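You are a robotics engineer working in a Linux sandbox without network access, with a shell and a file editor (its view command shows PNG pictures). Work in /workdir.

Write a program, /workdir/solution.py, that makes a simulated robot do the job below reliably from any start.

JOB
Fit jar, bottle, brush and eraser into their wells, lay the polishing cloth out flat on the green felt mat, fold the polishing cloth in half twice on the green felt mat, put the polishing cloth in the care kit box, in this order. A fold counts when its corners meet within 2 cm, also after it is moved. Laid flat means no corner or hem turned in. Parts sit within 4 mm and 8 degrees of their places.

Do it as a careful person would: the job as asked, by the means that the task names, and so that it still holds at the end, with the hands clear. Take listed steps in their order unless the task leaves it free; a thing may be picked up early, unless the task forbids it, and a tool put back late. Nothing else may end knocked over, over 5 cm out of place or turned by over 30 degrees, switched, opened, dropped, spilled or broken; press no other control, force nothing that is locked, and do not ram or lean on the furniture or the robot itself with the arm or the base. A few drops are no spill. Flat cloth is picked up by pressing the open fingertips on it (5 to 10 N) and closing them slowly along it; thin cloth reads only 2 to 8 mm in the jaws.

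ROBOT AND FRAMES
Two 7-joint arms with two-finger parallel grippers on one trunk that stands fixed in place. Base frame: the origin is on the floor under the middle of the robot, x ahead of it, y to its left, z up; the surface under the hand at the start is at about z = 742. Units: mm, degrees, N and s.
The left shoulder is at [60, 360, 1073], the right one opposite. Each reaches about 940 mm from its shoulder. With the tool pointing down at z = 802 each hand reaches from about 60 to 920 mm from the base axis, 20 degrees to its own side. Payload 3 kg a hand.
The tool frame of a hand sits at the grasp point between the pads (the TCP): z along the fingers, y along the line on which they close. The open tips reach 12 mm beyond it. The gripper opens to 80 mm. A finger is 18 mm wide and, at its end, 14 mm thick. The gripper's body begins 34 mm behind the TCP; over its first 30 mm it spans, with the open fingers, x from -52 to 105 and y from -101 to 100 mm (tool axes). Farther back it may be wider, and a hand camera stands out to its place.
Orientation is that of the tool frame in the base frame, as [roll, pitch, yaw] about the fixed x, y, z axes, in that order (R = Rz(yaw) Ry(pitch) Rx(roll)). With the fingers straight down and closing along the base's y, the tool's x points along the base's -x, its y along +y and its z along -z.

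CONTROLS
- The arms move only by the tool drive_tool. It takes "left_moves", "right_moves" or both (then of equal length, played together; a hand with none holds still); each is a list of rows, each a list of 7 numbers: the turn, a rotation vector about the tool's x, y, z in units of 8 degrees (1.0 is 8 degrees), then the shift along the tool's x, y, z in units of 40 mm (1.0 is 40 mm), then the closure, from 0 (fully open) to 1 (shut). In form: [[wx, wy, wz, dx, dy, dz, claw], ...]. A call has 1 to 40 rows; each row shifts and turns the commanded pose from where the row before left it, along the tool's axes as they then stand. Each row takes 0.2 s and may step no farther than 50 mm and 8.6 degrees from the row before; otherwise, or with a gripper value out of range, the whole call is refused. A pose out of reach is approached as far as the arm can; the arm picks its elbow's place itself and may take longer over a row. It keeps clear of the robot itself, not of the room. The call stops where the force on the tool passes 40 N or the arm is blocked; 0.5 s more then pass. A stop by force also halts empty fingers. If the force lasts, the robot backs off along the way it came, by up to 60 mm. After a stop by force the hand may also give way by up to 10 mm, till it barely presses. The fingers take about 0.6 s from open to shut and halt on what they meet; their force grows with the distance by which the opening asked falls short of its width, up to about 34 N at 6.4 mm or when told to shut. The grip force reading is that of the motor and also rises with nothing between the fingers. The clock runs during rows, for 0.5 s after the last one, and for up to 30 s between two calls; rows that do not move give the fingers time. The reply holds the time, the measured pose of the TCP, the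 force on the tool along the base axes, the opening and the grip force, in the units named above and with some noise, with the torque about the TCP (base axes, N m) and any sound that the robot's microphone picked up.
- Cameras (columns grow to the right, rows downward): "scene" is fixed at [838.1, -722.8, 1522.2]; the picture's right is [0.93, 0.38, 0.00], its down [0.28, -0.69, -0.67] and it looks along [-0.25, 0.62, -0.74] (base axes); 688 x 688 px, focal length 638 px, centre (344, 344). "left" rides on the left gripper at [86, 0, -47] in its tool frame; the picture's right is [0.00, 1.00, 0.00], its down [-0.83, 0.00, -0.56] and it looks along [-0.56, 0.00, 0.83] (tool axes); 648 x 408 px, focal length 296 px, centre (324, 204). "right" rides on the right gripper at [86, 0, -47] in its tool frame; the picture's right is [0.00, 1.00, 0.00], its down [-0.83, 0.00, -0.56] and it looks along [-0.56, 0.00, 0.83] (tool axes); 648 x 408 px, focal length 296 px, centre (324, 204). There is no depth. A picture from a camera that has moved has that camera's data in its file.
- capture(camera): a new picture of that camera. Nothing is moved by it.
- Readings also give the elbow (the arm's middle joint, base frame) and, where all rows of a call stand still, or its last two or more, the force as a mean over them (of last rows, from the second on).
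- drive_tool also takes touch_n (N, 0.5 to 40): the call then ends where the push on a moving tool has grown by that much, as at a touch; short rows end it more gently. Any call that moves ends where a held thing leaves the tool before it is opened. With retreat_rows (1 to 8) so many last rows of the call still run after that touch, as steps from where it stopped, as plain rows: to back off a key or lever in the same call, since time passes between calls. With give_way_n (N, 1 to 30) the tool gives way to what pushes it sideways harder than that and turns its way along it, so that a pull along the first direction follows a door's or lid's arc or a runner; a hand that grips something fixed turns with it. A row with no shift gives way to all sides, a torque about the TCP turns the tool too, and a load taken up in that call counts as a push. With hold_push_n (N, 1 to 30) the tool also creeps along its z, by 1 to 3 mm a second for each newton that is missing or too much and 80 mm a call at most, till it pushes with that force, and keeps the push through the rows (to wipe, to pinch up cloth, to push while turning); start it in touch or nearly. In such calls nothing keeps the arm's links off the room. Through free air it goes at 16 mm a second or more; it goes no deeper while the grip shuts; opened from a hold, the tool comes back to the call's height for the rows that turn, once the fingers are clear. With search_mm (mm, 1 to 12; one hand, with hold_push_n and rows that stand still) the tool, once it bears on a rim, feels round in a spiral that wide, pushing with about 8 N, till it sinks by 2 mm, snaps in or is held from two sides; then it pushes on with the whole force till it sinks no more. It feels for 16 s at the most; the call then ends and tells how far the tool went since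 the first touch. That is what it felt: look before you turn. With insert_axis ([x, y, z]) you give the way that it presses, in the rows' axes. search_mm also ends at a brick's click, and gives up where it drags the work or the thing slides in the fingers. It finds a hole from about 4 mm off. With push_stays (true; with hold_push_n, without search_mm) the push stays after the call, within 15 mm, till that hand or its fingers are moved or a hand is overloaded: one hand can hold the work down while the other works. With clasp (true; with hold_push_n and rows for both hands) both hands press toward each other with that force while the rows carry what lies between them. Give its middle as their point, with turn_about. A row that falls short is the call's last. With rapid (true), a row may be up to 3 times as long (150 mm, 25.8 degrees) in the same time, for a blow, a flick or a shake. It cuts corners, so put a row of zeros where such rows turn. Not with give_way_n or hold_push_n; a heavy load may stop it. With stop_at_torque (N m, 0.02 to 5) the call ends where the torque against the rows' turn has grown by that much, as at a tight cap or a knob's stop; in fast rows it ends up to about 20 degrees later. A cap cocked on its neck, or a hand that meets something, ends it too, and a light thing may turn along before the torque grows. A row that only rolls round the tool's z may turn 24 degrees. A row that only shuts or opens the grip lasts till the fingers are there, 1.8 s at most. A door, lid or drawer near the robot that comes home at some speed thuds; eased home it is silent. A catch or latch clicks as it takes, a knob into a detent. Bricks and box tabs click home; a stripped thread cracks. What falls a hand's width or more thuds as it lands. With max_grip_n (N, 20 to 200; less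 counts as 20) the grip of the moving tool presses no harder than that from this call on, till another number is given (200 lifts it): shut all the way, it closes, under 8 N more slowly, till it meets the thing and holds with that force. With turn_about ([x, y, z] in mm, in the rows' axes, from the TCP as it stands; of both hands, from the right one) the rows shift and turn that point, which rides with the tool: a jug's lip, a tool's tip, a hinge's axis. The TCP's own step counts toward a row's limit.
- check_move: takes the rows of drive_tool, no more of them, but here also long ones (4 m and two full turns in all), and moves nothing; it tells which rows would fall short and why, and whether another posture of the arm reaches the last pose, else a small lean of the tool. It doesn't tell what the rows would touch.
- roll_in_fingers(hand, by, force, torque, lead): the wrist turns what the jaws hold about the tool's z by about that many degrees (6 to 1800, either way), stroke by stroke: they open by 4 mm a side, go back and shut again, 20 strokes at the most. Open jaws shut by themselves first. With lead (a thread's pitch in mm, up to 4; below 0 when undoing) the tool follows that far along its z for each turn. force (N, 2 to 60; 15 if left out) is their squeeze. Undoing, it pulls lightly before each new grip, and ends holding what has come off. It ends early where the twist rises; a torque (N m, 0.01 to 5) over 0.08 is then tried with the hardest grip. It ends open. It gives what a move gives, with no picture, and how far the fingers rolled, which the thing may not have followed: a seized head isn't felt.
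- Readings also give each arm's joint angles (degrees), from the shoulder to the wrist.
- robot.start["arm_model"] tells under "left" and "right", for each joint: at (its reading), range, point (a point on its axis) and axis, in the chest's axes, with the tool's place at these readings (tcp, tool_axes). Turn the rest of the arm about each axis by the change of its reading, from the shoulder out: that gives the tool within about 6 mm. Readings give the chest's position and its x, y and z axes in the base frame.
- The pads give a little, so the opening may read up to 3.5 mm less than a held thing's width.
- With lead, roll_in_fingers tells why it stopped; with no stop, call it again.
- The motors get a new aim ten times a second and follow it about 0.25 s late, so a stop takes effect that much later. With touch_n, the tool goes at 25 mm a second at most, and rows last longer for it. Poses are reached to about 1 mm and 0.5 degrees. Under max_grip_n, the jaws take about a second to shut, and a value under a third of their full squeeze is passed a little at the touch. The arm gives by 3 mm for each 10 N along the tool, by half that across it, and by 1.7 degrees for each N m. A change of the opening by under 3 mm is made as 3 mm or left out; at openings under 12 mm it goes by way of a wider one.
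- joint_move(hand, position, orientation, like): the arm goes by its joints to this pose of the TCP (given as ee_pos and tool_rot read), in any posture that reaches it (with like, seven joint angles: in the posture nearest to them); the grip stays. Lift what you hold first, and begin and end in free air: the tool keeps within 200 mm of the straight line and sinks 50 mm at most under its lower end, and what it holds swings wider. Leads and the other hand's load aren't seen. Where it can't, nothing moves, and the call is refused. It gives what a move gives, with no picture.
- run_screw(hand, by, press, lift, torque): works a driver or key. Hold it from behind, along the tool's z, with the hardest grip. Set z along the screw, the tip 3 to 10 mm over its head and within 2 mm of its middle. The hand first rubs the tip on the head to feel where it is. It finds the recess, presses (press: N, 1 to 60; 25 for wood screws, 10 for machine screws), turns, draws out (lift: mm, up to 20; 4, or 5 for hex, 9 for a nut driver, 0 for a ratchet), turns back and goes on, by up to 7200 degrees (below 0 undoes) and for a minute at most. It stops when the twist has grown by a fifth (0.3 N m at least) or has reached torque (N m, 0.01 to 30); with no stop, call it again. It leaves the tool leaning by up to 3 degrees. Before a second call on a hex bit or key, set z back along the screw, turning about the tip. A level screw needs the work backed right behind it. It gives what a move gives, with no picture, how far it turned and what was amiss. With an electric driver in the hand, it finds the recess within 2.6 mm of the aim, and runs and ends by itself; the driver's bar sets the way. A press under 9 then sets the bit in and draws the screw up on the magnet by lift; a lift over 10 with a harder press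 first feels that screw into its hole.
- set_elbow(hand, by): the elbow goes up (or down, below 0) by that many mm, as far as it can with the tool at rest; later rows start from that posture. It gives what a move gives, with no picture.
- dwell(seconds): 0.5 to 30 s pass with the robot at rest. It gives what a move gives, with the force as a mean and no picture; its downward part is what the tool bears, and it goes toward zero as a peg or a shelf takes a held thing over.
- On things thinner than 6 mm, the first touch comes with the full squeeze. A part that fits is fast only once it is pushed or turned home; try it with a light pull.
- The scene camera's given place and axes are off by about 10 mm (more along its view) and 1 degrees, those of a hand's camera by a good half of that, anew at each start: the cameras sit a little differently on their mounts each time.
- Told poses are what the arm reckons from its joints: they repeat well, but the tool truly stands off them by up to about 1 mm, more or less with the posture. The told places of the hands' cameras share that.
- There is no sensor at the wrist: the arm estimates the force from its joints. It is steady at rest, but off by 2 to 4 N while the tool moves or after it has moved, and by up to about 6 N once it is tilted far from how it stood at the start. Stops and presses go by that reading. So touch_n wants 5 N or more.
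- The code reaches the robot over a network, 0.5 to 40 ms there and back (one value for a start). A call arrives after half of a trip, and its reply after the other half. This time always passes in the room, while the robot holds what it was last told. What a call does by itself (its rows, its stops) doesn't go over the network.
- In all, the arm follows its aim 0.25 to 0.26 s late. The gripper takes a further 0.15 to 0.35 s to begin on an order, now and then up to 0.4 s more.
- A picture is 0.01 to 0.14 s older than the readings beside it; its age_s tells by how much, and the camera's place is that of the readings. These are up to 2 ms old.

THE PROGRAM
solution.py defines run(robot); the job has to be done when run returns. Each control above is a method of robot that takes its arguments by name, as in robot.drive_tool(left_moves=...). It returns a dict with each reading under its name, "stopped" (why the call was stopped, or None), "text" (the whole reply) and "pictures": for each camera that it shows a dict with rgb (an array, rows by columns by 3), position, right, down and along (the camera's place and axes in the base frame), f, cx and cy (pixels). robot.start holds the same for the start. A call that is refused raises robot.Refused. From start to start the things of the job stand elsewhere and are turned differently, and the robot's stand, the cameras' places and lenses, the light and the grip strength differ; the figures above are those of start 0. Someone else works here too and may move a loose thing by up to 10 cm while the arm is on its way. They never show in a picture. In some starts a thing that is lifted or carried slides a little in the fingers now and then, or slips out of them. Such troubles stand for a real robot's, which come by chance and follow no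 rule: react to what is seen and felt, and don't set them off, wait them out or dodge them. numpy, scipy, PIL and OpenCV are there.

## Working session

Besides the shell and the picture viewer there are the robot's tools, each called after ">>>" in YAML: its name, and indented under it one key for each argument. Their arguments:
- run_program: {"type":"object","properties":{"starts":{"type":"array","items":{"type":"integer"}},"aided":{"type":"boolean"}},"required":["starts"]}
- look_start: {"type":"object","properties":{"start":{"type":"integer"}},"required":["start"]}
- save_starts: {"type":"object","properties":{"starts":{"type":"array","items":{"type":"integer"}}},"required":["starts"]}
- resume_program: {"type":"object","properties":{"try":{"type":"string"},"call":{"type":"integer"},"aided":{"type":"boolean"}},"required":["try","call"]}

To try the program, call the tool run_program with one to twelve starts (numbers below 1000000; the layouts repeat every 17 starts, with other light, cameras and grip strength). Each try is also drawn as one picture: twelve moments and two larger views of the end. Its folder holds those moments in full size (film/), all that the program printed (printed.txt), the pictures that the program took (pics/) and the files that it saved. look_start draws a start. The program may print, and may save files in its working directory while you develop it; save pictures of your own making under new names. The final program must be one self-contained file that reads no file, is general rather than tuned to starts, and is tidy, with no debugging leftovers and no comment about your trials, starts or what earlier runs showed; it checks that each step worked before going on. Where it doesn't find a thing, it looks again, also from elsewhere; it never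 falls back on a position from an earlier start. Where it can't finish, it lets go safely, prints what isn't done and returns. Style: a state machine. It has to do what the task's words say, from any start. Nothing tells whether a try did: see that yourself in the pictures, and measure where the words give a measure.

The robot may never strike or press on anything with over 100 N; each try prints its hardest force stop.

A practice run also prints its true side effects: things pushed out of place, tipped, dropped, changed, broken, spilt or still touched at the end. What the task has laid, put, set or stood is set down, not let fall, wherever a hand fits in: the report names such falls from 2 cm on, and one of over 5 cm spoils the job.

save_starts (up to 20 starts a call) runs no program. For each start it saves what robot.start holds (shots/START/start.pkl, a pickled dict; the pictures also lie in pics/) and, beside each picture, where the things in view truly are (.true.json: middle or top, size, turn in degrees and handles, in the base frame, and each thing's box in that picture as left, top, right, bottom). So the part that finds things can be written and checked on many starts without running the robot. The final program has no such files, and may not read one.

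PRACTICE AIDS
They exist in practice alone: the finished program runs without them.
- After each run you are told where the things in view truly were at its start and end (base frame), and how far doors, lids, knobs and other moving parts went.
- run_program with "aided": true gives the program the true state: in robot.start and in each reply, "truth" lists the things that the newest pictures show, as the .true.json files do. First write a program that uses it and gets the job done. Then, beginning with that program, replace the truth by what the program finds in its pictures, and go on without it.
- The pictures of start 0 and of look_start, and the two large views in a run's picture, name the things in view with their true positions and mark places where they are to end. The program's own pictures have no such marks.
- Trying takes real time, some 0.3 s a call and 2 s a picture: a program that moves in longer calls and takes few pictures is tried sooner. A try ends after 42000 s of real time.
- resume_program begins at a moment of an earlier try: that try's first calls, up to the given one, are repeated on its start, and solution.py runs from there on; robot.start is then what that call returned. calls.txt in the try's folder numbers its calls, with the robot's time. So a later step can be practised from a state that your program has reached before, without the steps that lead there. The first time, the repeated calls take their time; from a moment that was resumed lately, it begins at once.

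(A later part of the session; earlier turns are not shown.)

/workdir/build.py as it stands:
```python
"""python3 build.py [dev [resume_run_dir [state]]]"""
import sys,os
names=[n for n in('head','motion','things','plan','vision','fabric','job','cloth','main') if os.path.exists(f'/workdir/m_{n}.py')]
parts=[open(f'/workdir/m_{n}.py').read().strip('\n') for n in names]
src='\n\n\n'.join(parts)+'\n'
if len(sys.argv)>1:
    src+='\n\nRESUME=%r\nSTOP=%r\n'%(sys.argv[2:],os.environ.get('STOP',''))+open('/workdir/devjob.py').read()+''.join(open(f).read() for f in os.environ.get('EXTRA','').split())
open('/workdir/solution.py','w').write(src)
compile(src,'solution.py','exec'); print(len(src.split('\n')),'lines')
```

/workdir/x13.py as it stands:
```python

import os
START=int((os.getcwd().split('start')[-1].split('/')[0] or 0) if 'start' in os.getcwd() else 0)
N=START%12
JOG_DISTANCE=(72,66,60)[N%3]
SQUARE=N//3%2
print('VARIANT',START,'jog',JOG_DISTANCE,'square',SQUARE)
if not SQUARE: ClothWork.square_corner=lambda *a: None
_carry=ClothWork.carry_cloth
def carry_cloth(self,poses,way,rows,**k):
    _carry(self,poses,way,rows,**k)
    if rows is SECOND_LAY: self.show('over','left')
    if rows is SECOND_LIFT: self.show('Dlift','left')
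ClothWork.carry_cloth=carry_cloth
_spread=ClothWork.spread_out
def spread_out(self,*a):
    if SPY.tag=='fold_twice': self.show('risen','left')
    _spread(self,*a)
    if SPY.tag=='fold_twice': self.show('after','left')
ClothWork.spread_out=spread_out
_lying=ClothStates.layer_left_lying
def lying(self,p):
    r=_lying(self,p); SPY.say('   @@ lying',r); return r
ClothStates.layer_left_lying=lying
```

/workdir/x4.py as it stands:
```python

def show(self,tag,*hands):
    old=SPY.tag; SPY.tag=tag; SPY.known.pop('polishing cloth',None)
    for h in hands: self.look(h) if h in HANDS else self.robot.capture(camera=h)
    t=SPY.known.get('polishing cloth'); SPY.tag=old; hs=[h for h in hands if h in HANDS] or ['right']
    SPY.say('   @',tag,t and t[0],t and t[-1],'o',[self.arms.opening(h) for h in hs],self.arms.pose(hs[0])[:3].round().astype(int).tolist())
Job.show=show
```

```bash
cd /workdir && wc -l m_*.py x4.py x13.py devjob.py build.py && cat m_cloth.py
```

```text
  421 m_cloth.py
   97 m_fabric.py
   14 m_head.py
  357 m_job.py
   33 m_main.py
  181 m_motion.py
  181 m_plan.py
   86 m_things.py
  415 m_vision.py
    7 x4.py
   24 x13.py
   72 devjob.py
    9 build.py
 1897 total
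# ---------------------------------------------------------------------------
# The cloth
# ---------------------------------------------------------------------------

HALF = CLOTH_SIDE / 2
SLIDE_N = 6
PINCH_N = 8
SCOOP_N = {"left": 12, "right": 8}
PAT_N = -2
CLOTH_GRIP_N = 20
PINCH_GAP = 57
GATHERED_GAP = 22
SCOOP_DEPTH = 47
JOG_DISTANCE = 70
JOG_HEIGHT = 3
MM_PER_N = 0.55
AHEAD, LEFT, BACK, RIGHT = 0.0, 90.0, 180.0, -90.0
SIDE = {"left": 1, "right": -1}
PRESSING_HAND = np.vstack([HAND_BODY, finger_points(FULL_OPENING)])
CLOTH_STEPS = ("lay the cloth flat", "fold it once", "fold it a second time", "put it in the box")
DRAW_Z = 808.0
DRAW_PATH = ((-115, 180), (-110, 103), (-70, 33), (-5, -10), (58, -55))
TRAIL = 115.0

# The ways of both hands with the cloth: how far along (the second fold's as a share of its way) and how high.
FIRST_LIFT = ((0, 800), (0, 830), (-50, 900))
FIRST_LAY = ((-20, 880), (40, 830), (100, 785), (130, 763))
SECOND_LIFT = ((0.04, 792),)
SECOND_LAY = ((0.19, 812), (0.38, 830), (0.61, 822), (0.81, 794), (0.93, 777), (1, 766))


def touching(pose):
    """The pose at the height where the fingertips just meet flat cloth."""
    return at_height(pose, MAT_Z + TIP_LENGTH + 2.5 + pose[4] / 10)


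def drawn_apart(poses):
    """Poses high over those of both hands, with more room between them."""
    back = vec(*80 * heading(poses["right"][3]), 0, 0, 0, 0)
    return {"left": at_height(poses["left"], TRAVEL_Z), "right": at_height(poses["right"], TRAVEL_Z) - back}


class ClothWork(PartStates):
    """Looking at the cloth, sliding it and pinching it."""

    cloth = None

    @property
    def home(self):
        """Where the cloth's middle should be for folding."""
        return vec(self.mat.origin[0] - MAT_SIZE[0] / 2 + HALF + 14, 100)

    @property
    def tray(self):
        return self.box @ Frame.upright(*TRAY_CENTRE, 0, 0)

    @property
    def box_side(self):
        return self.box.origin[1] + BOX_SIZE[1] / 2

    def see_cloth(self, level=MAT_Z + 2):
        """Looks from above, from one place after another, till the cloth's whole rim has been seen."""
        target = self.cloth.centre if self.cloth else self.mat((0, 270, 0))[:2]
        views = []
        for turn, elsewhere in ((0, (0, 0)), (40, (0, 300)), (-40, (-60, -300)), (0, (-250, 0)), (70, (0, 0))):
            views.append(self.unscreened(self.look_at(target - (40, 0), 1030, turn)))
            cloth = Silhouette(views, self.mat.origin, level)
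            if cloth.whole:
                self.cloth = cloth
                return cloth
            target = (cloth.centre + cloth.cut.mean(axis=0)) / 2 if cloth.found else self.mat((*elsewhere, 0))[:2]
        raise GiveUp("the cloth was not found")

    def cloth_stayed(self, hand, slack):
        return self.cloth.stayed(self.unscreened(self.look(hand)), slack)

    def bear_down(self, poses, force):
        """Presses open fingertips on the cloth, by as much as the arms give under that force. Returns the aims."""
        self.arms.move({hand: [raised(touching(pose), 3)] for hand, pose in poses.items()}, step=15, rest=0)
        forces = force if isinstance(force, dict) else dict.fromkeys(poses, force)
        pressed = {hand: raised(touching(pose), -MM_PER_N * forces[hand]) for hand, pose in poses.items()}
        self.arms.move({hand: [pose] for hand, pose in pressed.items()}, step=3)
        return pressed

    def plan_slide(self, start, end):
        """The hand and poses that get farthest along a slide; start and end are x, y and the hand's yaw."""
        fence = Obstacle(self.mat @ Frame.upright(0, MAT_SIZE[1] / 2 + 115, 0, 0), (500, 100), 0, TRAVEL_Z)
        obstacles, choices = self.obstacles() + [fence], []
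        for hand, flip, pitch in product(HANDS, (-180, 0, 180), (0, 10, 18)):
            poses = [touching(vec(x, y, 0, yaw + flip, pitch, 0)) for x, y, yaw in np.linspace(start, end, 21)]
            margins = [min(reach_margin(hand, pose), 3 * clearance(Frame.of_tool(pose)(PRESSING_HAND), obstacles) - 15)
                       for pose in poses]
            count = next((k for k, margin in enumerate(margins) if margin < 0), len(poses))
            if count > 1:
                twist = abs(poses[count // 2][3] - bearing(poses[count // 2][:2] - SHOULDERS[hand][:2]))
                merit = count - pitch / 20 + min(40, *margins[:count]) / 40 - twist / 400
                choices.append((merit, hand, poses[0], poses[count - 1]))
        return max(choices, key=lambda choice: choice[0])[1:] if choices else None

    def slide_cloth(self, start, end):
        """Slides the cloth under the open fingertips, if it still lies where it did. Returns how far that turned it."""
        plan, arms = self.plan_slide(start, end), self.arms
        if plan is None:
            return 0.0
        hand, first, last = plan
        self.bring(hand, at_height(first, TRAVEL_Z))
        if not self.cloth_stayed(hand, 20):
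            return 0.0
        arms.go(hand, raised(first, 45), rest=0)
        height = self.bear_down({hand: first}, SLIDE_N)[hand][2]
        arms.go(hand, at_height(last, height), step=25, turn=5, rest=0)
        arms.go(hand, raised(arms.aim[hand], 50), step=30, rest=0)
        self.cloth.centre = self.cloth.centre + (last - first)[:2] * 0.8
        return last[3] - first[3]

    def work_fingers(self, poses, goal, drift=(0, 0)):
        """Takes the fingers of pressed hands slowly to an opening; the hands drift by so much for each mm of it."""
        arms, first = self.arms, max(map(self.arms.opening, poses))

        def paths(gaps):
            return {hand: [pose + (first - gap) * vec(*drift, 0, 0, 0, 0) for gap in gaps] for hand, pose in poses.items()}

        for _ in range(8):
            now = max(map(arms.opening, poses), key=lambda opening: abs(opening - goal))
            if abs(now - goal) < 3:
                break
            gaps = np.linspace(now, goal, 1 + round(abs(now - goal) / 5))[1:]
            if arms.play(paths(gaps), dict.fromkeys(poses, gaps), max_grip_n=200):
                arms.move(paths([max(map(arms.opening, poses))]), gaps={hand: arms.opening(hand) for hand in poses})

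    def hover(self, poses, height, step=15):
        """Takes the hands to that height over the cloth. Returns why they stopped, or None."""
        return self.arms.move({hand: [raised(touching(pose), height)] for hand, pose in poses.items()}, step=step)

    def pinch(self, poses, force, drift=(0, 0)):
        """Pushes up a ridge between the pressed fingertips, takes the pressure off and shuts them on it."""
        self.work_fingers(self.bear_down(poses, force), GATHERED_GAP - 6 * any(drift), drift)
        poses = {hand: pose + (PINCH_GAP - 12) * vec(*drift, 0, 0, 0, 0) for hand, pose in poses.items()}
        for _ in range(3):
            if not self.hover(poses, 1.5 * (not any(drift)), step=4):
                break
        self.shut_on_cloth(poses)
        return poses

    def spread_out(self, poses, gap, force, drift=(0, 0)):
        """Opens the fingers while they press lightly, which spreads a ridge or a curl flat, and lifts them off."""
        self.work_fingers(self.bear_down(poses, force), gap, drift)
        self.lift_off()

    def lift_off(self):
        self.arms.move({hand: [raised(self.arms.aim[hand], 45)] for hand in HANDS}, step=15, rest=0)

    def part_hands(self):
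        self.arms.move({hand: [pose] for hand, pose in drawn_apart(self.arms.aim).items()}, rest=0)

    def shut_on_cloth(self, hands, force=CLOTH_GRIP_N):
        for _ in range(4):
            stopped = self.arms.set_gap(dict.fromkeys(hands, 0), max_grip_n=force)
            if not stopped and all(self.arms.opening(hand) < 10 for hand in hands):
                break

    def holding_cloth(self, hands):
        """Whether each of the hands has two layers or more between its fingers."""
        return all(1.6 < self.arms.opening(hand) < 10 for hand in hands)

    def bring_both(self, poses, gap):
        """Brings both hands to their poses over the cloth, if it still lies where it did. Returns whether it does."""
        self.arms.travel(drawn_apart(poses), dict.fromkeys(HANDS, gap))
        stayed = all(self.cloth_stayed(hand, 13) for hand in HANDS)
        if stayed:
            self.arms.move({hand: [pose] for hand, pose in poses.items()}, step=30)
        return stayed

    def carry_cloth(self, poses, way, rows, **options):
        """Moves both upright hands from their poses along way, to the lengths and heights in rows."""
        self.arms.move({hand: [vec(*pose[:2] + way * along, z, *pose[3:5], 0) for along, z in rows]
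                        for hand, pose in poses.items()}, **options)

    def square_corner(self, direction, floor):
        """Closes the fingers on the floor across the open corner, which pushes back the layers that stand out."""
        arms, rim = self.arms, self.cloth.rim
        out, side = heading(direction), heading(direction + 90)
        tip = (rim @ out).max()
        across = rim[np.abs(rim @ out - tip + 20) < 1.5] @ side
        spot, wide = out * (tip - 11) + side * (across.max() + across.min()) / 2, min(FULL_OPENING, np.ptp(across) + 14)
        choices = [(hand, vec(*spot, floor + TIP_LENGTH, wrap(direction) + flip, 0, 0))
                   for hand, flip in product(HANDS, (0, -180, 180))]
        hand, pose = max(choices, key=lambda choice: min(reach_margin(*choice), 40))
        if hand_clearance(raised(pose, 5), wide, self.obstacles()) < 1:
            return
        self.bring(hand, at_height(pose, 850), wide)
        if not self.cloth_stayed(hand, 8):
            return
        low = raised(pose, -1.2)
        arms.go(hand, raised(pose, 30), step=30, rest=0)
        arms.go(hand, raised(pose, 5), step=12, rest=0)
        arms.go(hand, low, step=3)
        for gap in (40, 30, 20):
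            self.work_fingers({hand: low}, gap)
            arms.set_gap({hand: wide}, rows=2)
        arms.go(hand, raised(pose, 60), step=25, rest=0)


class ClothStates(ClothWork):
    """The states that smooth the cloth, fold it and put it away. Each returns the next state."""

    strokes = 0
    steps_done = 0

    def study_cloth(self):
        cloth = self.see_cloth()
        self.steps_done = int(cloth.flat)
        if not cloth.spread:
            return self.smooth_cloth
        if not cloth.flat:
            return self.free_corner
        if np.all(np.abs(cloth.centre - self.home) < (15, 30)) and abs(cloth.yaw) < 8:
            return self.fold_once
        return self.centre_cloth

    def smooth_cloth(self):
        """Draws the cloth along the mat by its leading edge; what trails behind unrolls on the felt."""
        cloth = self.cloth
        ends = {RIGHT: self.box_side + 75, LEFT: self.mat.origin[1] + 365}
        way = RIGHT if cloth.centre[1] > sum(ends.values()) / 2 else LEFT
        bunched = cloth.share < 0.5
        aside = -40 if bunched and way == RIGHT else (0, 0, 70, 70, -70, -70)[self.strokes % 6]
        point, facing = cloth.edge(way + cloth.yaw, aside)
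        point = point - heading(facing) * 18
        self.slide_cloth(vec(*point, facing), vec(point[0] + self.home[0] - cloth.centre[0], ends[way], way))
        self.strokes += 1
        return self.study_cloth

    def free_corner(self):
        """Draws the cloth by a corner that is tucked in, then away from it, so that the tuck pulls out."""
        _, corner, outward = self.cloth.worst_corner()
        out, tip = heading(outward), self.cloth.rim[np.argmin(np.linalg.norm(self.cloth.rim - corner, axis=1))]
        self.strokes += 1
        if self.strokes % 2:
            self.slide_cloth(vec(*tip - 45 * out, outward + 90), vec(*tip - 5 * out, outward + 90))
        else:
            self.slide_cloth(vec(*tip - 120 * out, outward), vec(*tip - 200 * out, outward))
        return self.study_cloth

    def centre_cloth(self):
        """Draws the flat cloth to where it is folded, by the edge that leads on the way there."""
        cloth = self.cloth
        way = 90 * round(bearing(self.home - cloth.centre) / 90)
        reach = 70 if way == AHEAD else HALF - 25
        self.slide_cloth(vec(*cloth.centre + heading(way + cloth.yaw) * reach, way + cloth.yaw),
                         vec(*self.home + heading(way) * reach, way))
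        return self.study_cloth

    def fold_once(self):
        """Pinches the middle line, lifts it till the halves hang together, and lays them down toward the robot."""
        arms = self.arms
        near_left, near_right, far_right, far_left = self.cloth.corners(self.cloth.yaw)
        left, right = (near_left + far_left) / 2, (near_right + far_right) / 2
        yaw = bearing(right - left)
        inward = heading(yaw + RIGHT)
        poses = {"left": vec(*left + 35 * heading(yaw), MAT_Z + 45, yaw, 0, 0),
                 "right": vec(*right - 35 * heading(yaw), MAT_Z + 45, yaw + 180, 0, 0)}
        if not self.bring_both(poses, PINCH_GAP):
            return self.study_cloth
        self.pinch(poses, PINCH_N)
        if not self.holding_cloth(HANDS):
            arms.set_gap(dict.fromkeys(HANDS, GATHERED_GAP))
            self.spread_out(poses, PINCH_GAP, PINCH_N)
            self.part_hands()
            return self.study_cloth
        self.carry_cloth(poses, inward, FIRST_LIFT, step=22, rest=2)
        self.carry_cloth(poses, inward, FIRST_LAY, step=15, rest=0)
        arms.set_gap(dict.fromkeys(HANDS, 24))
        self.lift_off()
        self.part_hands()
        self.cloth.centre = self.cloth.centre + 70 * inward
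        return self.place_strip

    def place_strip(self):
        """Slides the once folded cloth to where both hands reach all along it."""
        cloth, goal = self.see_cloth(), self.home + (-82, 28)
        if not cloth.folded(1):
            return self.study_cloth
        self.steps_done = 2
        within_reach = all(reach_margin(hand, touching(pose)) > 2 for hand, pose in self.scoop_poses().items())
        if within_reach and abs(cloth.yaw) < 4 and -8 < cloth.centre[0] - goal[0] < 45 and -50 < cloth.centre[1] - goal[1] < 15:
            return self.fold_twice
        self.slide_cloth(vec(*cloth.centre, cloth.yaw), vec(*goal, 0))
        return self.place_strip

    def scoop_poses(self):
        """Both hands back to back at the strip's right end, each with one finger on the cloth and one on the mat."""
        cloth, poses = self.cloth, {}
        inward, open_side = heading(cloth.yaw + LEFT), cloth.edge(cloth.yaw, -100, 60)[0]
        for hand, inset, pitch, turn in (("left", 24, 15, -180), ("right", 134, 20, 0)):
            hem = cloth.edge(cloth.yaw + RIGHT, 35 * SIDE[hand], 50)[0]
            spot = open_side - inset * heading(cloth.yaw) + inward * ((hem - open_side) @ inward + SCOOP_DEPTH - PINCH_GAP / 2)
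            poses[hand] = vec(*spot, MAT_Z + 45, cloth.yaw + turn, pitch, -3.5 * SIDE[hand])
        return poses

    def layer_left_lying(self, pinched):
        """Whether cloth still lies on the mat where the left hand has lifted the strip's end."""
        spots = Frame.upright(*pinched[:2], MAT_Z + 2, self.cloth.yaw)(lattice(np.arange(-20, 10, 2), np.arange(-28, -15, 2), (0,)))
        view = self.look("left")
        pixels = view.project(spots)
        shown = view.lookup(view.clear, pixels)
        return np.sum(view.lookup(redness(view), pixels)[shown] > 0.07) > 0.3 * shown.sum()

    def fold_twice(self):
        """Scoops up both layers at the strip's right end and lays them on its left end."""
        cloth, arms, poses = self.cloth, self.arms, self.scoop_poses()
        inward = heading(cloth.yaw + LEFT)
        if not self.bring_both(poses, PINCH_GAP):
            return self.place_strip
        held = self.pinch(poses, SCOOP_N, inward / 2)
        way = inward * ((cloth.edge(cloth.yaw + LEFT)[0] - (held["left"] + held["right"])[:2] / 2) @ inward - 43)
        self.carry_cloth(held, way, SECOND_LIFT, step=18)
        if not self.holding_cloth(["left"]) or arms.opening("right") < 1.2 or self.layer_left_lying(held["left"]):
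            self.hover(held, 4)
            self.work_fingers(dict(arms.aim), PINCH_GAP, inward / 2)
            self.lift_off()
            self.part_hands()
            return self.place_strip
        self.carry_cloth(held, way, SECOND_LAY, step=18)
        self.work_fingers(dict(arms.aim), 50, -inward / 2)
        self.lift_off()
        pats = {hand: pose * (1, 1, 1, 1, 1, 0) + vec(*way - 25 * inward, 0, 0, 0, 0) for hand, pose in held.items()}
        arms.move({hand: [at_height(pose, MAT_Z + 60)] for hand, pose in pats.items()}, step=25, gaps=dict.fromkeys(HANDS, 6))
        self.spread_out(pats, 60, PAT_N, -inward / 2)
        self.part_hands()
        cloth.centre = cloth.centre + 85 * inward
        return self.place_packet

    def place_packet(self):
        """Slides the twice folded cloth to where the way into the box begins."""
        cloth, start = self.see_cloth(MAT_Z + 6), self.tray((-5, 320, 0))[:2]
        if cloth.folded(1):
            return self.place_strip
        if not cloth.folded(2):
            raise GiveUp("the second fold is not neat")
        self.steps_done = 3
        if np.all(np.abs(cloth.centre - start) < (15, 30)) and abs(cloth.yaw) < 10:
            return self.square_packet
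        self.slide_cloth(vec(*cloth.centre, cloth.yaw), vec(*start, 0))
        return self.place_packet

    def square_packet(self):
        self.square_corner(self.cloth.yaw + 45, MAT_Z)
        return self.take_packet

    def take_packet(self):
        """Shuts the fingers across the corner where the two creases meet."""
        arms, cloth = self.arms, self.see_cloth(MAT_Z + 6)
        _, tip, _, far = cloth.corners(cloth.yaw)
        pose = touching(vec(*tip + 18 * unit(far - tip), 0, bearing(far - tip), 0, 0))
        self.bring("right", at_height(pose, TRAVEL_Z))
        if not self.cloth_stayed("right", 10):
            return self.place_packet
        arms.go("right", raised(pose, 35), rest=0)
        self.work_fingers(self.bear_down({"right": pose}, 7), GATHERED_GAP)
        arms.go("right", raised(pose, -0.5), step=4)
        self.shut_on_cloth(["right"], 200)
        if self.holding_cloth(["right"]):
            return self.stow_packet
        arms.go("right", raised(pose, 50), gap=FULL_OPENING)
        return self.take_packet

    def stow_packet(self):
        """Draws the folded cloth over the box's wall. Its layers stay in line as long as it trails and never hangs."""
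        arms = self.arms
        start = arms.aim["right"]
        tail, poses = start[:2] + TRAIL * heading(start[3]), [at_height(start, 785)]
        stops = [start[:2], *self.tray(np.insert(DRAW_PATH, 2, 0, axis=1))[:, :2]]
        for point in np.vstack([np.linspace(first, last, 2 + int(np.linalg.norm(last - first) / 14))[1:] for first, last in zip(stops, stops[1:])]):
            tail = point + TRAIL * unit(tail - point)
            pose = vec(*point, DRAW_Z, bearing(tail - point), -15, 0)
            poses.append(raised(pose, max(0.0, 10 - hand_clearance(pose, 0, self.obstacles()))))
        arms.go("right", *poses, step=16, rest=2)
        arms.set_gap({"right": 24})
        clear = arms.aim["right"] + vec(*-25 * heading(poses[-1][3]), 35, 0, 0, 0)
        arms.go("right", clear, raised(clear, 40), step=15)
        return self.jog_packet

    def see_in_tray(self):
        view = self.look_at(self.tray((-20, 0, 0)), 1000)
        self.check_box(view)
        self.cloth = Silhouette([self.unscreened(view)], self.mat.origin, TRAY_FLOOR + 6)
        return self.cloth

    def jog_packet(self):
        """Slides the folded cloth into a corner of the tray, whose walls push back the layers that stand out."""
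        arms, cloth = self.arms, self.see_in_tray()
        goal = self.tray((JOG_DISTANCE - TRAY_SIZE[0] / 2, TRAY_SIZE[1] / 2 - JOG_DISTANCE, 0))[:2]
        first, last = (vec(*middle + 20 * heading(yaw - 45), TRAY_FLOOR + TIP_LENGTH + JOG_HEIGHT, yaw - 45, 0, 0)
                       for middle, yaw in ((cloth.centre, cloth.yaw), (goal, self.box.yaw)))
        self.bring("right", at_height(first, TRAVEL_Z), 60)
        arms.go("right", raised(first, 12), step=25, rest=0)
        arms.go("right", first, step=4)
        arms.go("right", last, step=8, rest=2)
        arms.go("right", raised(last, 15), raised(last, 60), step=15, rest=0)
        return self.check_packet

    def check_packet(self):
        cloth = self.see_in_tray()
        inside = np.abs(self.tray.inverse()(np.insert(cloth.rim, 2, 0, axis=1))[:, :2]) < np.array(TRAY_SIZE) / 2 + 15
        if not (cloth.folded(2) and inside.all()):
            raise GiveUp("the cloth does not lie neatly in the box")
        self.steps_done = 4
        return self.check_parts

    def check_parts(self):
        """Sees, from as many sides as it takes, that every part still sits in its well."""
        doubtful = PARTS
        for turn in (0, 70, 140, -60):
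            view = self.look_at(self.box((100, 0, 0)), 905, turn)
            self.check_box(view)
            doubtful = [part for part in doubtful if not self.sits_in_well(part, [view])]
            if not doubtful:
                break
        self.seated = [part for part in PARTS if part not in doubtful]
        return None
```

```bash
cd /workdir && cat m_head.py m_motion.py m_things.py m_main.py x4.py x13.py devjob.py build.py
```

```text
import math
from collections import Counter
from contextlib import suppress
from copy import copy
from dataclasses import dataclass
from functools import cache, cached_property
from itertools import product

import cv2
import numpy as np
from scipy import ndimage
from scipy.optimize import least_squares
from scipy.spatial.transform import Rotation

# ---------------------------------------------------------------------------
# Poses and motion
#
# A pose is [x, y, z, yaw, pitch, roll]. All zero angles: fingers down, closing
# along the base's y, camera on the robot's side. Pitch swings the fingertips
# away from the camera, roll swings them to the left.
# ---------------------------------------------------------------------------

HANDS = ("left", "right")
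FINGERS_DOWN = np.diag([-1.0, 1.0, -1.0])
FULL_OPENING = 80.0
TIP_LENGTH = 12.0
TRAVEL_Z = 890.0
UP = np.array([0.0, 0.0, 1.0])


def vec(*values):
    return np.array(values, float)


PARK = {"left": vec(430, 420, 1000, 0, 0, 0), "right": vec(430, -440, 1000, 0, 0, 0)}


def unit(v):
    return v / (np.linalg.norm(v, axis=-1, keepdims=True) + 1e-9)


def heading(degrees):
    return vec(math.cos(math.radians(degrees)), math.sin(math.radians(degrees)))


def bearing(v):
    return math.degrees(math.atan2(v[1], v[0]))


def wrap(degrees, period=360.0):
    return (degrees + period / 2) % period - period / 2


def turned(yaw, pitch=0.0, roll=0.0):
    return Rotation.from_euler("ZYX", [yaw, -pitch, roll], degrees=True).as_matrix()


def tool_axes(pose):
    return turned(*pose[3:]) @ FINGERS_DOWN


def pose_from(position, axes, near_yaw):
    yaw, pitch, roll = Rotation.from_matrix(axes @ FINGERS_DOWN).as_euler("ZYX", degrees=True)
    return vec(*position, near_yaw + wrap(yaw - near_yaw), -pitch, roll)


def raised(pose, by):
    return pose + vec(0, 0, by, 0, 0, 0)


def at_height(pose, z):
    return raised(pose, z - pose[2])


class Arms:
    """Drives both arms through base-frame poses and keeps their last readings."""

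    def __init__(self, robot):
        self.robot = robot
        self.reading = robot.start
        self.aim = {hand: np.zeros(6) for hand in HANDS}
        self.aim = {hand: self.pose(hand) for hand in HANDS}
        self.gap = {hand: self.opening(hand) for hand in HANDS}

    def pose(self, hand):
        axes = Rotation.from_euler("xyz", self.reading[hand + "_tool_rot"], degrees=True).as_matrix()
        return pose_from(self.reading[hand + "_ee_pos"], axes, self.aim[hand][3])

    def opening(self, hand):
        return self.reading[hand + "_opening"]

    def force(self, hand):
        return np.array(self.reading[hand + "_force"], float)

    def rows(self, start, poses, gaps):
        rows = []
        for pose, gap in zip(poses, gaps):
            axes = tool_axes(start)
            turn = Rotation.from_matrix(axes.T @ tool_axes(pose)).as_rotvec(degrees=True) / 8
            shift = axes.T @ (pose[:3] - start[:3]) / 40
            rows.append([*turn.tolist(), *shift.tolist(), float(np.clip(1 - gap / FULL_OPENING, 0, 1))])
            start = pose
        return rows

    def play(self, paths, gaps=None, **options):
        """Runs one pose a row for each hand in paths. Returns why it stopped, or None."""
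        count = len(next(iter(paths.values())))
        gaps = {hand: np.broadcast_to((gaps or {}).get(hand, self.gap[hand]), count) for hand in paths}
        for first in range(0, count, 40):
            part = slice(first, first + 40)
            moves = {hand + "_moves": self.rows(self.aim[hand], paths[hand][part], gaps[hand][part])
                     for hand in paths}
            self.reading = self.robot.drive_tool(**moves, **options)
            stopped = self.reading["stopped"] or ("out of reach" in self.reading["text"] and "out of reach")
            for hand in paths:
                self.aim[hand] = np.array(paths[hand][part][-1], float)
                self.gap[hand] = float(gaps[hand][part][-1])
                if stopped or "hold_push_n" in options:
                    self.aim[hand] = self.pose(hand)
                    self.aim[hand][2] -= 0.3 * max(0.0, self.force(hand)[2])
            if stopped:
                return stopped
        return None

    def move(self, routes, step=45.0, turn=8.0, rest=1, gaps=None, **options):
        """Moves hands along straight legs, in step with each other; routes holds each hand's waypoints."""
        routes = {hand: np.vstack([self.aim[hand], route]) for hand, route in routes.items()}
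        paths = {hand: [] for hand in routes}
        for leg in range(len(next(iter(routes.values()))) - 1):
            changes = [route[leg + 1] - route[leg] for route in routes.values()]
            count = max(max(np.linalg.norm(c[:3]) / step, np.linalg.norm(c[3:]) / turn) for c in changes)
            count = math.ceil(count - 1e-6)
            for hand, route in routes.items():
                paths[hand] += list(np.linspace(route[leg], route[leg + 1], count + 1)[1:])
        for hand, path in paths.items():
            path += [routes[hand][-1]] * (rest if path else max(rest, 1))
        return self.play(paths, gaps, **options)

    def go(self, hand, *waypoints, gap=None, **options):
        return self.move({hand: waypoints}, gaps=None if gap is None else {hand: gap}, **options)

    def travel(self, targets, gaps=None, height=TRAVEL_Z):
        """Brings empty hands to their targets: up, across and down."""
        self.move({hand: [at_height(self.aim[hand], max(self.aim[hand][2], height))] for hand in targets}, step=35)
        for hand in targets:
            self.aim[hand] = self.pose(hand)
        above = {hand: [at_height(pose, max(pose[2], height))] for hand, pose in targets.items()}
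        if self.move(above, gaps=gaps) and self.move(above, gaps=gaps):
            for hand, (pose,) in above.items():
                if np.linalg.norm(self.pose(hand) - pose) > 25:
                    self.unwind(hand)
            self.move(above, gaps=gaps)
        if any(pose[2] < height for pose in targets.values()):
            self.move({hand: [pose] for hand, pose in targets.items()}, step=35)

    def unwind(self, hand):
        """Takes an arm that has run into its joints' ends back to the posture it began in."""
        self.go(hand, at_height(self.aim[hand], PARK[hand][2]))
        self.reading = self.robot.joint_move(hand=hand, position=PARK[hand][:3].tolist(), orientation=[180, 0, 180],
                                             like=self.robot.start[hand + "_joint angles"])
        self.aim[hand] = PARK[hand].copy()

    def set_gap(self, gaps, rows=1, **options):
        """Opens or shuts fingers evenly over so many rows, with the tools at rest."""
        ramps = {hand: np.linspace(min(self.opening(hand), FULL_OPENING), gap, rows + 1)[1:]
                 for hand, gap in gaps.items()}
        return self.play({hand: [self.aim[hand]] * rows for hand in gaps}, ramps, **options)

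    def home_in(self, hand, pose, point=(0, 0, 0), tolerance=0.4, tries=5):
        """Corrects the aim until a point (tool frame) of the measured pose is over its place at pose."""
        wanted = pose[:3] + tool_axes(pose) @ point
        for _ in range(tries):
            now = self.pose(hand)
            miss = vec(*(wanted - now[:3] - tool_axes(now) @ point), *(pose[3:] - now[3:]))
            if np.linalg.norm(miss[:2]) < tolerance and abs(miss[3]) < 0.4:
                break
            self.go(hand, self.aim[hand] + miss * vec(0.8, 0.8, 0.5, 0.8, 0.3, 0.3), rest=1)
        return np.linalg.norm(miss[:2])


SHOULDERS = {"left": vec(60, 360, 1073), "right": vec(60, -360, 1073)}
WRIST_REACH = 706.0
YAW_RANGE = {"left": (-195.0, 105.0), "right": (-105.0, 195.0)}


def reach_margin(hand, pose):
    """How far (mm) the wrist is from full stretch; negative too where the last joint runs out."""
    along = tool_axes(pose)[:, 2]
    outward = pose[:3] - 207 * along - SHOULDERS[hand]
    wrist = outward - 88 * unit(outward - along * (outward @ along))
    low, high = YAW_RANGE[hand]
    twist = pose[3] - bearing(outward)
    return min(WRIST_REACH - np.linalg.norm(wrist), 2 * (twist - low), 2 * (high - twist))


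# ---------------------------------------------------------------------------
# The things of the job
# ---------------------------------------------------------------------------

MAT_Z = 742.0
MAT_SIZE = (420.0, 900.0)
BOX_SIZE = (286.0, 206.0)
BOX_INSIDE = (282.0, 200.4)
BOX_TOP = 768.0
INSERT_TOP = 764.0
WELL_FLOOR = 750.0
TRAY_FLOOR = 746.0
TRAY_CENTRE = (-39.0, 0.0)
TRAY_SIZE = (200.0, 198.0)
WELL_PLAY = 1.2
UPRIGHT = 5.0


class Frame:
    """Place and orientation of a rigid thing."""

    def __init__(self, origin, axes):
        self.origin, self.axes = np.array(origin, float), axes

    @staticmethod
    def upright(x, y, z, yaw):
        return Frame((x, y, z), turned(yaw))

    @staticmethod
    def of_tool(pose):
        return Frame(pose[:3], tool_axes(pose))

    def __call__(self, points):
        return np.asarray(points, float) @ self.axes.T + self.origin

    def __matmul__(self, other):
        return Frame(self(other.origin), self.axes @ other.axes)

    def inverse(self):
        return Frame(-self.origin @ self.axes, self.axes.T)

    def nudged(self, change):
        """Shifted along (mm) and turned about (degrees) its own axes."""
        return self @ Frame(change[:3], Rotation.from_rotvec(change[3:6], degrees=True).as_matrix())

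    def as_pose(self, near_yaw):
        return pose_from(self.origin, self.axes, near_yaw)

    @property
    def yaw(self):
        return bearing(self.axes[:, 0])

    @property
    def tilt(self):
        return math.degrees(math.acos(np.clip(self.axes[2, 2], -1, 1)))


@dataclass(frozen=True)
class Part:
    """A part's own frame has its origin in the middle of its foot, x along its length."""
    name: str
    size: tuple
    round: bool
    well: tuple
    grip_height: float
    grip_turn: float
    grip_shifts: tuple
    pitches: tuple

    @property
    def middle(self):
        return vec(0, 0, self.size[2] / 2)

    def span(self, grip):
        """The part's width between the fingers; grip is the tool's frame in the part's."""
        return np.abs(grip.axes[:, 1]) @ self.size

    def seat(self, box):
        return box @ Frame.upright(*self.well, WELL_FLOOR - MAT_Z, 90)


JAR = Part("jar", (50, 50, 43), True, (102, 66), 35, 0, (0,), (0, 10, 20))
BOTTLE = Part("bottle", (34, 34, 92), True, (102, 8), 62, 0, (0,), (0, 10, 20))
BRUSH = Part("brush", (72, 28, 36), False, (118, -58), 33, 0, (-12, -18), (0, 10, 20))
ERASER = Part("eraser", (50, 18, 32), False, (80, -58), 35, 90, (0,), (28, -30))
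PARTS = (JAR, BOTTLE, BRUSH, ERASER)
class Job(ClothStates):
    """Runs the states one after another, each a limited number of times."""

    VISITS = 14

    def run(self, state):
        visits = Counter()
        try:
            while state:
                visits[state.__name__, self.part] += 1
                if visits[state.__name__, self.part] > self.VISITS and state != self.choose_part:
                    raise GiveUp(f"{state.__name__} does not succeed")
                state = state()
        except Exception as reason:
            print(f"Stopped: {reason}.")
        undone = [f"fit the {part.name}" for part in PARTS if part not in self.seated] + [*CLOTH_STEPS[self.steps_done:]]
        print("Not done: " + ", ".join(undone) + "." if undone else "Done.")
        with suppress(self.robot.Refused):
            self.withdraw()

    def withdraw(self):
        """Sets down whatever a hand still holds, and takes both hands clear."""
        arms = self.arms
        for hand in HANDS:
            if arms.gap[hand] == 0 and arms.opening(hand) > 1:
                arms.go(hand, at_height(arms.aim[hand], MAT_Z + 20), step=5, touch_n=6)
                arms.set_gap({hand: min(FULL_OPENING, arms.opening(hand) + 20)})
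        arms.travel(PARK, dict.fromkeys(HANDS, FULL_OPENING))


def run(robot):
    job = Job(robot)
    job.run(job.survey)

def show(self,tag,*hands):
    old=SPY.tag; SPY.tag=tag; SPY.known.pop('polishing cloth',None)
    for h in hands: self.look(h) if h in HANDS else self.robot.capture(camera=h)
    t=SPY.known.get('polishing cloth'); SPY.tag=old; hs=[h for h in hands if h in HANDS] or ['right']
    SPY.say('   @',tag,t and t[0],t and t[-1],'o',[self.arms.opening(h) for h in hs],self.arms.pose(hs[0])[:3].round().astype(int).tolist())
Job.show=show

import os
START=int((os.getcwd().split('start')[-1].split('/')[0] or 0) if 'start' in os.getcwd() else 0)
N=START%12
JOG_DISTANCE=(72,66,60)[N%3]
SQUARE=N//3%2
print('VARIANT',START,'jog',JOG_DISTANCE,'square',SQUARE)
if not SQUARE: ClothWork.square_corner=lambda *a: None
_carry=ClothWork.carry_cloth
def carry_cloth(self,poses,way,rows,**k):
    _carry(self,poses,way,rows,**k)
    if rows is SECOND_LAY: self.show('over','left')
    if rows is SECOND_LIFT: self.show('Dlift','left')
ClothWork.carry_cloth=carry_cloth
_spread=ClothWork.spread_out
def spread_out(self,*a):
    if SPY.tag=='fold_twice': self.show('risen','left')
    _spread(self,*a)
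    if SPY.tag=='fold_twice': self.show('after','left')
ClothWork.spread_out=spread_out
_lying=ClothStates.layer_left_lying
def lying(self,p):
    r=_lying(self,p); SPY.say('   @@ lying',r); return r
ClothStates.layer_left_lying=lying
import pickle,time,glob,os,traceback,io
np.set_printoptions(precision=1,suppress=True,linewidth=200)
class Spy:
    def __init__(s,robot):
        s.r=robot; s.start=robot.start; s.Refused=robot.Refused; s.log=[]; s.n=0; s.truth=robot.start.get('truth'); s.last=robot.start; s.tag=''
        s.f=open('trace.txt','w'); s.pic=open('log.pks','wb'); s.k=0; s.known={}
    def say(s,*a): print(*a,file=s.f,flush=True)
    def __getattr__(s,name):
        def f(**k):
            t=time.time(); r=getattr(s.r,name)(**k); s.n+=1
            if 'clock' in r:
                s.last=r
                hs=[h for h in HANDS if h+'_moves' in k or k.get('hand')==h]
                line='#%d t=%.1f real %.0f n=%d %s %s'%(s.n,r['clock'],time.time()-t,len(k.get('left_moves') or k.get('right_moves') or []),{a:b for a,b in k.items() if 'moves' not in a} or '',r['stopped'] or '')
                for h in hs: line+=' | %s %s %s F%s o%.1f g%.0f'%(h[0],r[h+'_ee_pos'],r[h+'_tool_rot'],r[h+'_force'],r[h+'_opening'],r[h+'_grip_force'])
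                extra=[l for l in r['text'].split('\n') if not l.startswith(('left','right','clock','chest','stopped')) or ' hand' in l[:12]]
                s.say(line,*extra)
            if name=='capture':
                d={**s.last,**r}; c=k['camera']; p=dict(d['pictures'][c]); p['rgb']=cv2.imencode('.png',p['rgb'],[cv2.IMWRITE_PNG_COMPRESSION,1])[1]; d['pictures']={c:p}
                pickle.dump((s.tag,c,d),s.pic); s.pic.flush(); s.say('#%d pic %d %s %s'%(s.n,s.k,c,s.tag)); s.k+=1
                for t in r.get('truth',[]):
                    n=t['name']; v=np.array(t.get('own_corners') or t.get('centre') or t.get('top')).round().astype(int).tolist()
                    v=(v,t.get('turn'),t.get('lies_open'),t.get('top_z'))
                    if s.known.get(n)!=v:
                        s.known[n]=v; s.say('     truth',n,*[x for x in v if x is not None])
            return r
        return f
class Pick(pickle.Pickler):
    def persistent_id(s,o):
        if isinstance(o,Spy): return 'spy'
        if isinstance(o,Part): return 'part:'+o.name
        if isinstance(o,type) and o.__name__ in globals() and globals()[o.__name__] is o: return 'class:'+o.__name__
def unpick(f,spy):
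    u=pickle.Unpickler(f)
    u.persistent_load=lambda i: spy if i=='spy' else next(p for p in PARTS if p.name==i[5:]) if i[:5]=='part:' else globals()[i[6:]]
    return u.load()
QUIET=('choose_part','let_go','carry_part','study_cloth','take_part','survey','insert_part','place_strip','place_packet')
def note(*a): SPY.say('   >',*a)
def spread(C): return [round(float(np.linalg.norm(np.subtract(C[i],C[j])))) for i,j in((0,1),(1,2),(2,3),(3,0),(0,2),(1,3))]
_see=ClothStates.see_cloth
def see_noted(self,*a,**k):
    c=_see(self,*a,**k); K=c.corners(c.yaw); t=SPY.known.get('polishing cloth')
    note('cloth share %.3f yaw %.1f'%(c.share,c.yaw),c.centre.round(),K.astype(int).tolist(),spread(K),'TRUE',t and (spread(t[0]),t[2:]))
    return c
ClothStates.see_cloth=see_noted
def run(robot):
    global SPY
    SPY=spy=Spy(robot); job=Job(spy); name='survey'
    if RESUME:
        best=None
        for f in glob.glob('/workdir/runs/%s*/snap_*.pkl'%RESUME[0]):
            if abs(float(f.split('snap_')[1].split('_')[0])-robot.start['clock'])<0.6 and (best is None or f>best): 
                d=unpick(open(f,'rb'),spy)
                if np.allclose(d[1]['arms'].reading['right_ee_pos']+d[1]['arms'].reading['left_ee_pos'],robot.start['right_ee_pos']+robot.start['left_ee_pos'],atol=1): best=f; name,state=d
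        job.__dict__.update(state); name=RESUME[1] if len(RESUME)>1 else name
    k=[0]
    def wrapped(n,fn):
        def w():
            spy.tag=n; k[0]+=1
            with open('snap_%.1f_%03d_%s.pkl'%(job.arms.reading['clock'],k[0],n),'wb') as f: Pick(f).dump((n,{a:b for a,b in job.__dict__.items() if type(b).__name__!="function"}))
            spy.say('== %s %s (after call %d)'%(n,job.part.name if job.part else '',spy.n)); n in QUIET or print(n,end=' ')
            if n in STOP.split(','): return None
            t=time.process_time(); nxt=fn(); spy.say('   cpu %.1f'%(time.process_time()-t)); return nxt
        w.__name__=n; return w
    import inspect,re
    src=open('/workdir/solution.py').read()
    for n in set(re.findall(r'self\.(\w+)(?= if | else |$|,|\))',src,re.M))|{name}:
        fn=getattr(type(job),n,None)
        if inspect.isfunction(fn) and len(inspect.signature(fn).parameters)==1 and 'def %s(self)'%n in src: setattr(job,n,wrapped(n,getattr(job,n)))
    job.survey_=getattr(job,name)
    try: job.run(job.survey_)
    except Exception: traceback.print_exc(); spy.say(traceback.format_exc())
"""python3 build.py [dev [resume_run_dir [state]]]"""
import sys,os
names=[n for n in('head','motion','things','plan','vision','fabric','job','cloth','main') if os.path.exists(f'/workdir/m_{n}.py')]
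parts=[open(f'/workdir/m_{n}.py').read().strip('\n') for n in names]
src='\n\n\n'.join(parts)+'\n'
if len(sys.argv)>1:
    src+='\n\nRESUME=%r\nSTOP=%r\n'%(sys.argv[2:],os.environ.get('STOP',''))+open('/workdir/devjob.py').read()+''.join(open(f).read() for f in os.environ.get('EXTRA','').split())
open('/workdir/solution.py','w').write(src)
compile(src,'solution.py','exec'); print(len(src.split('\n')),'lines')
```

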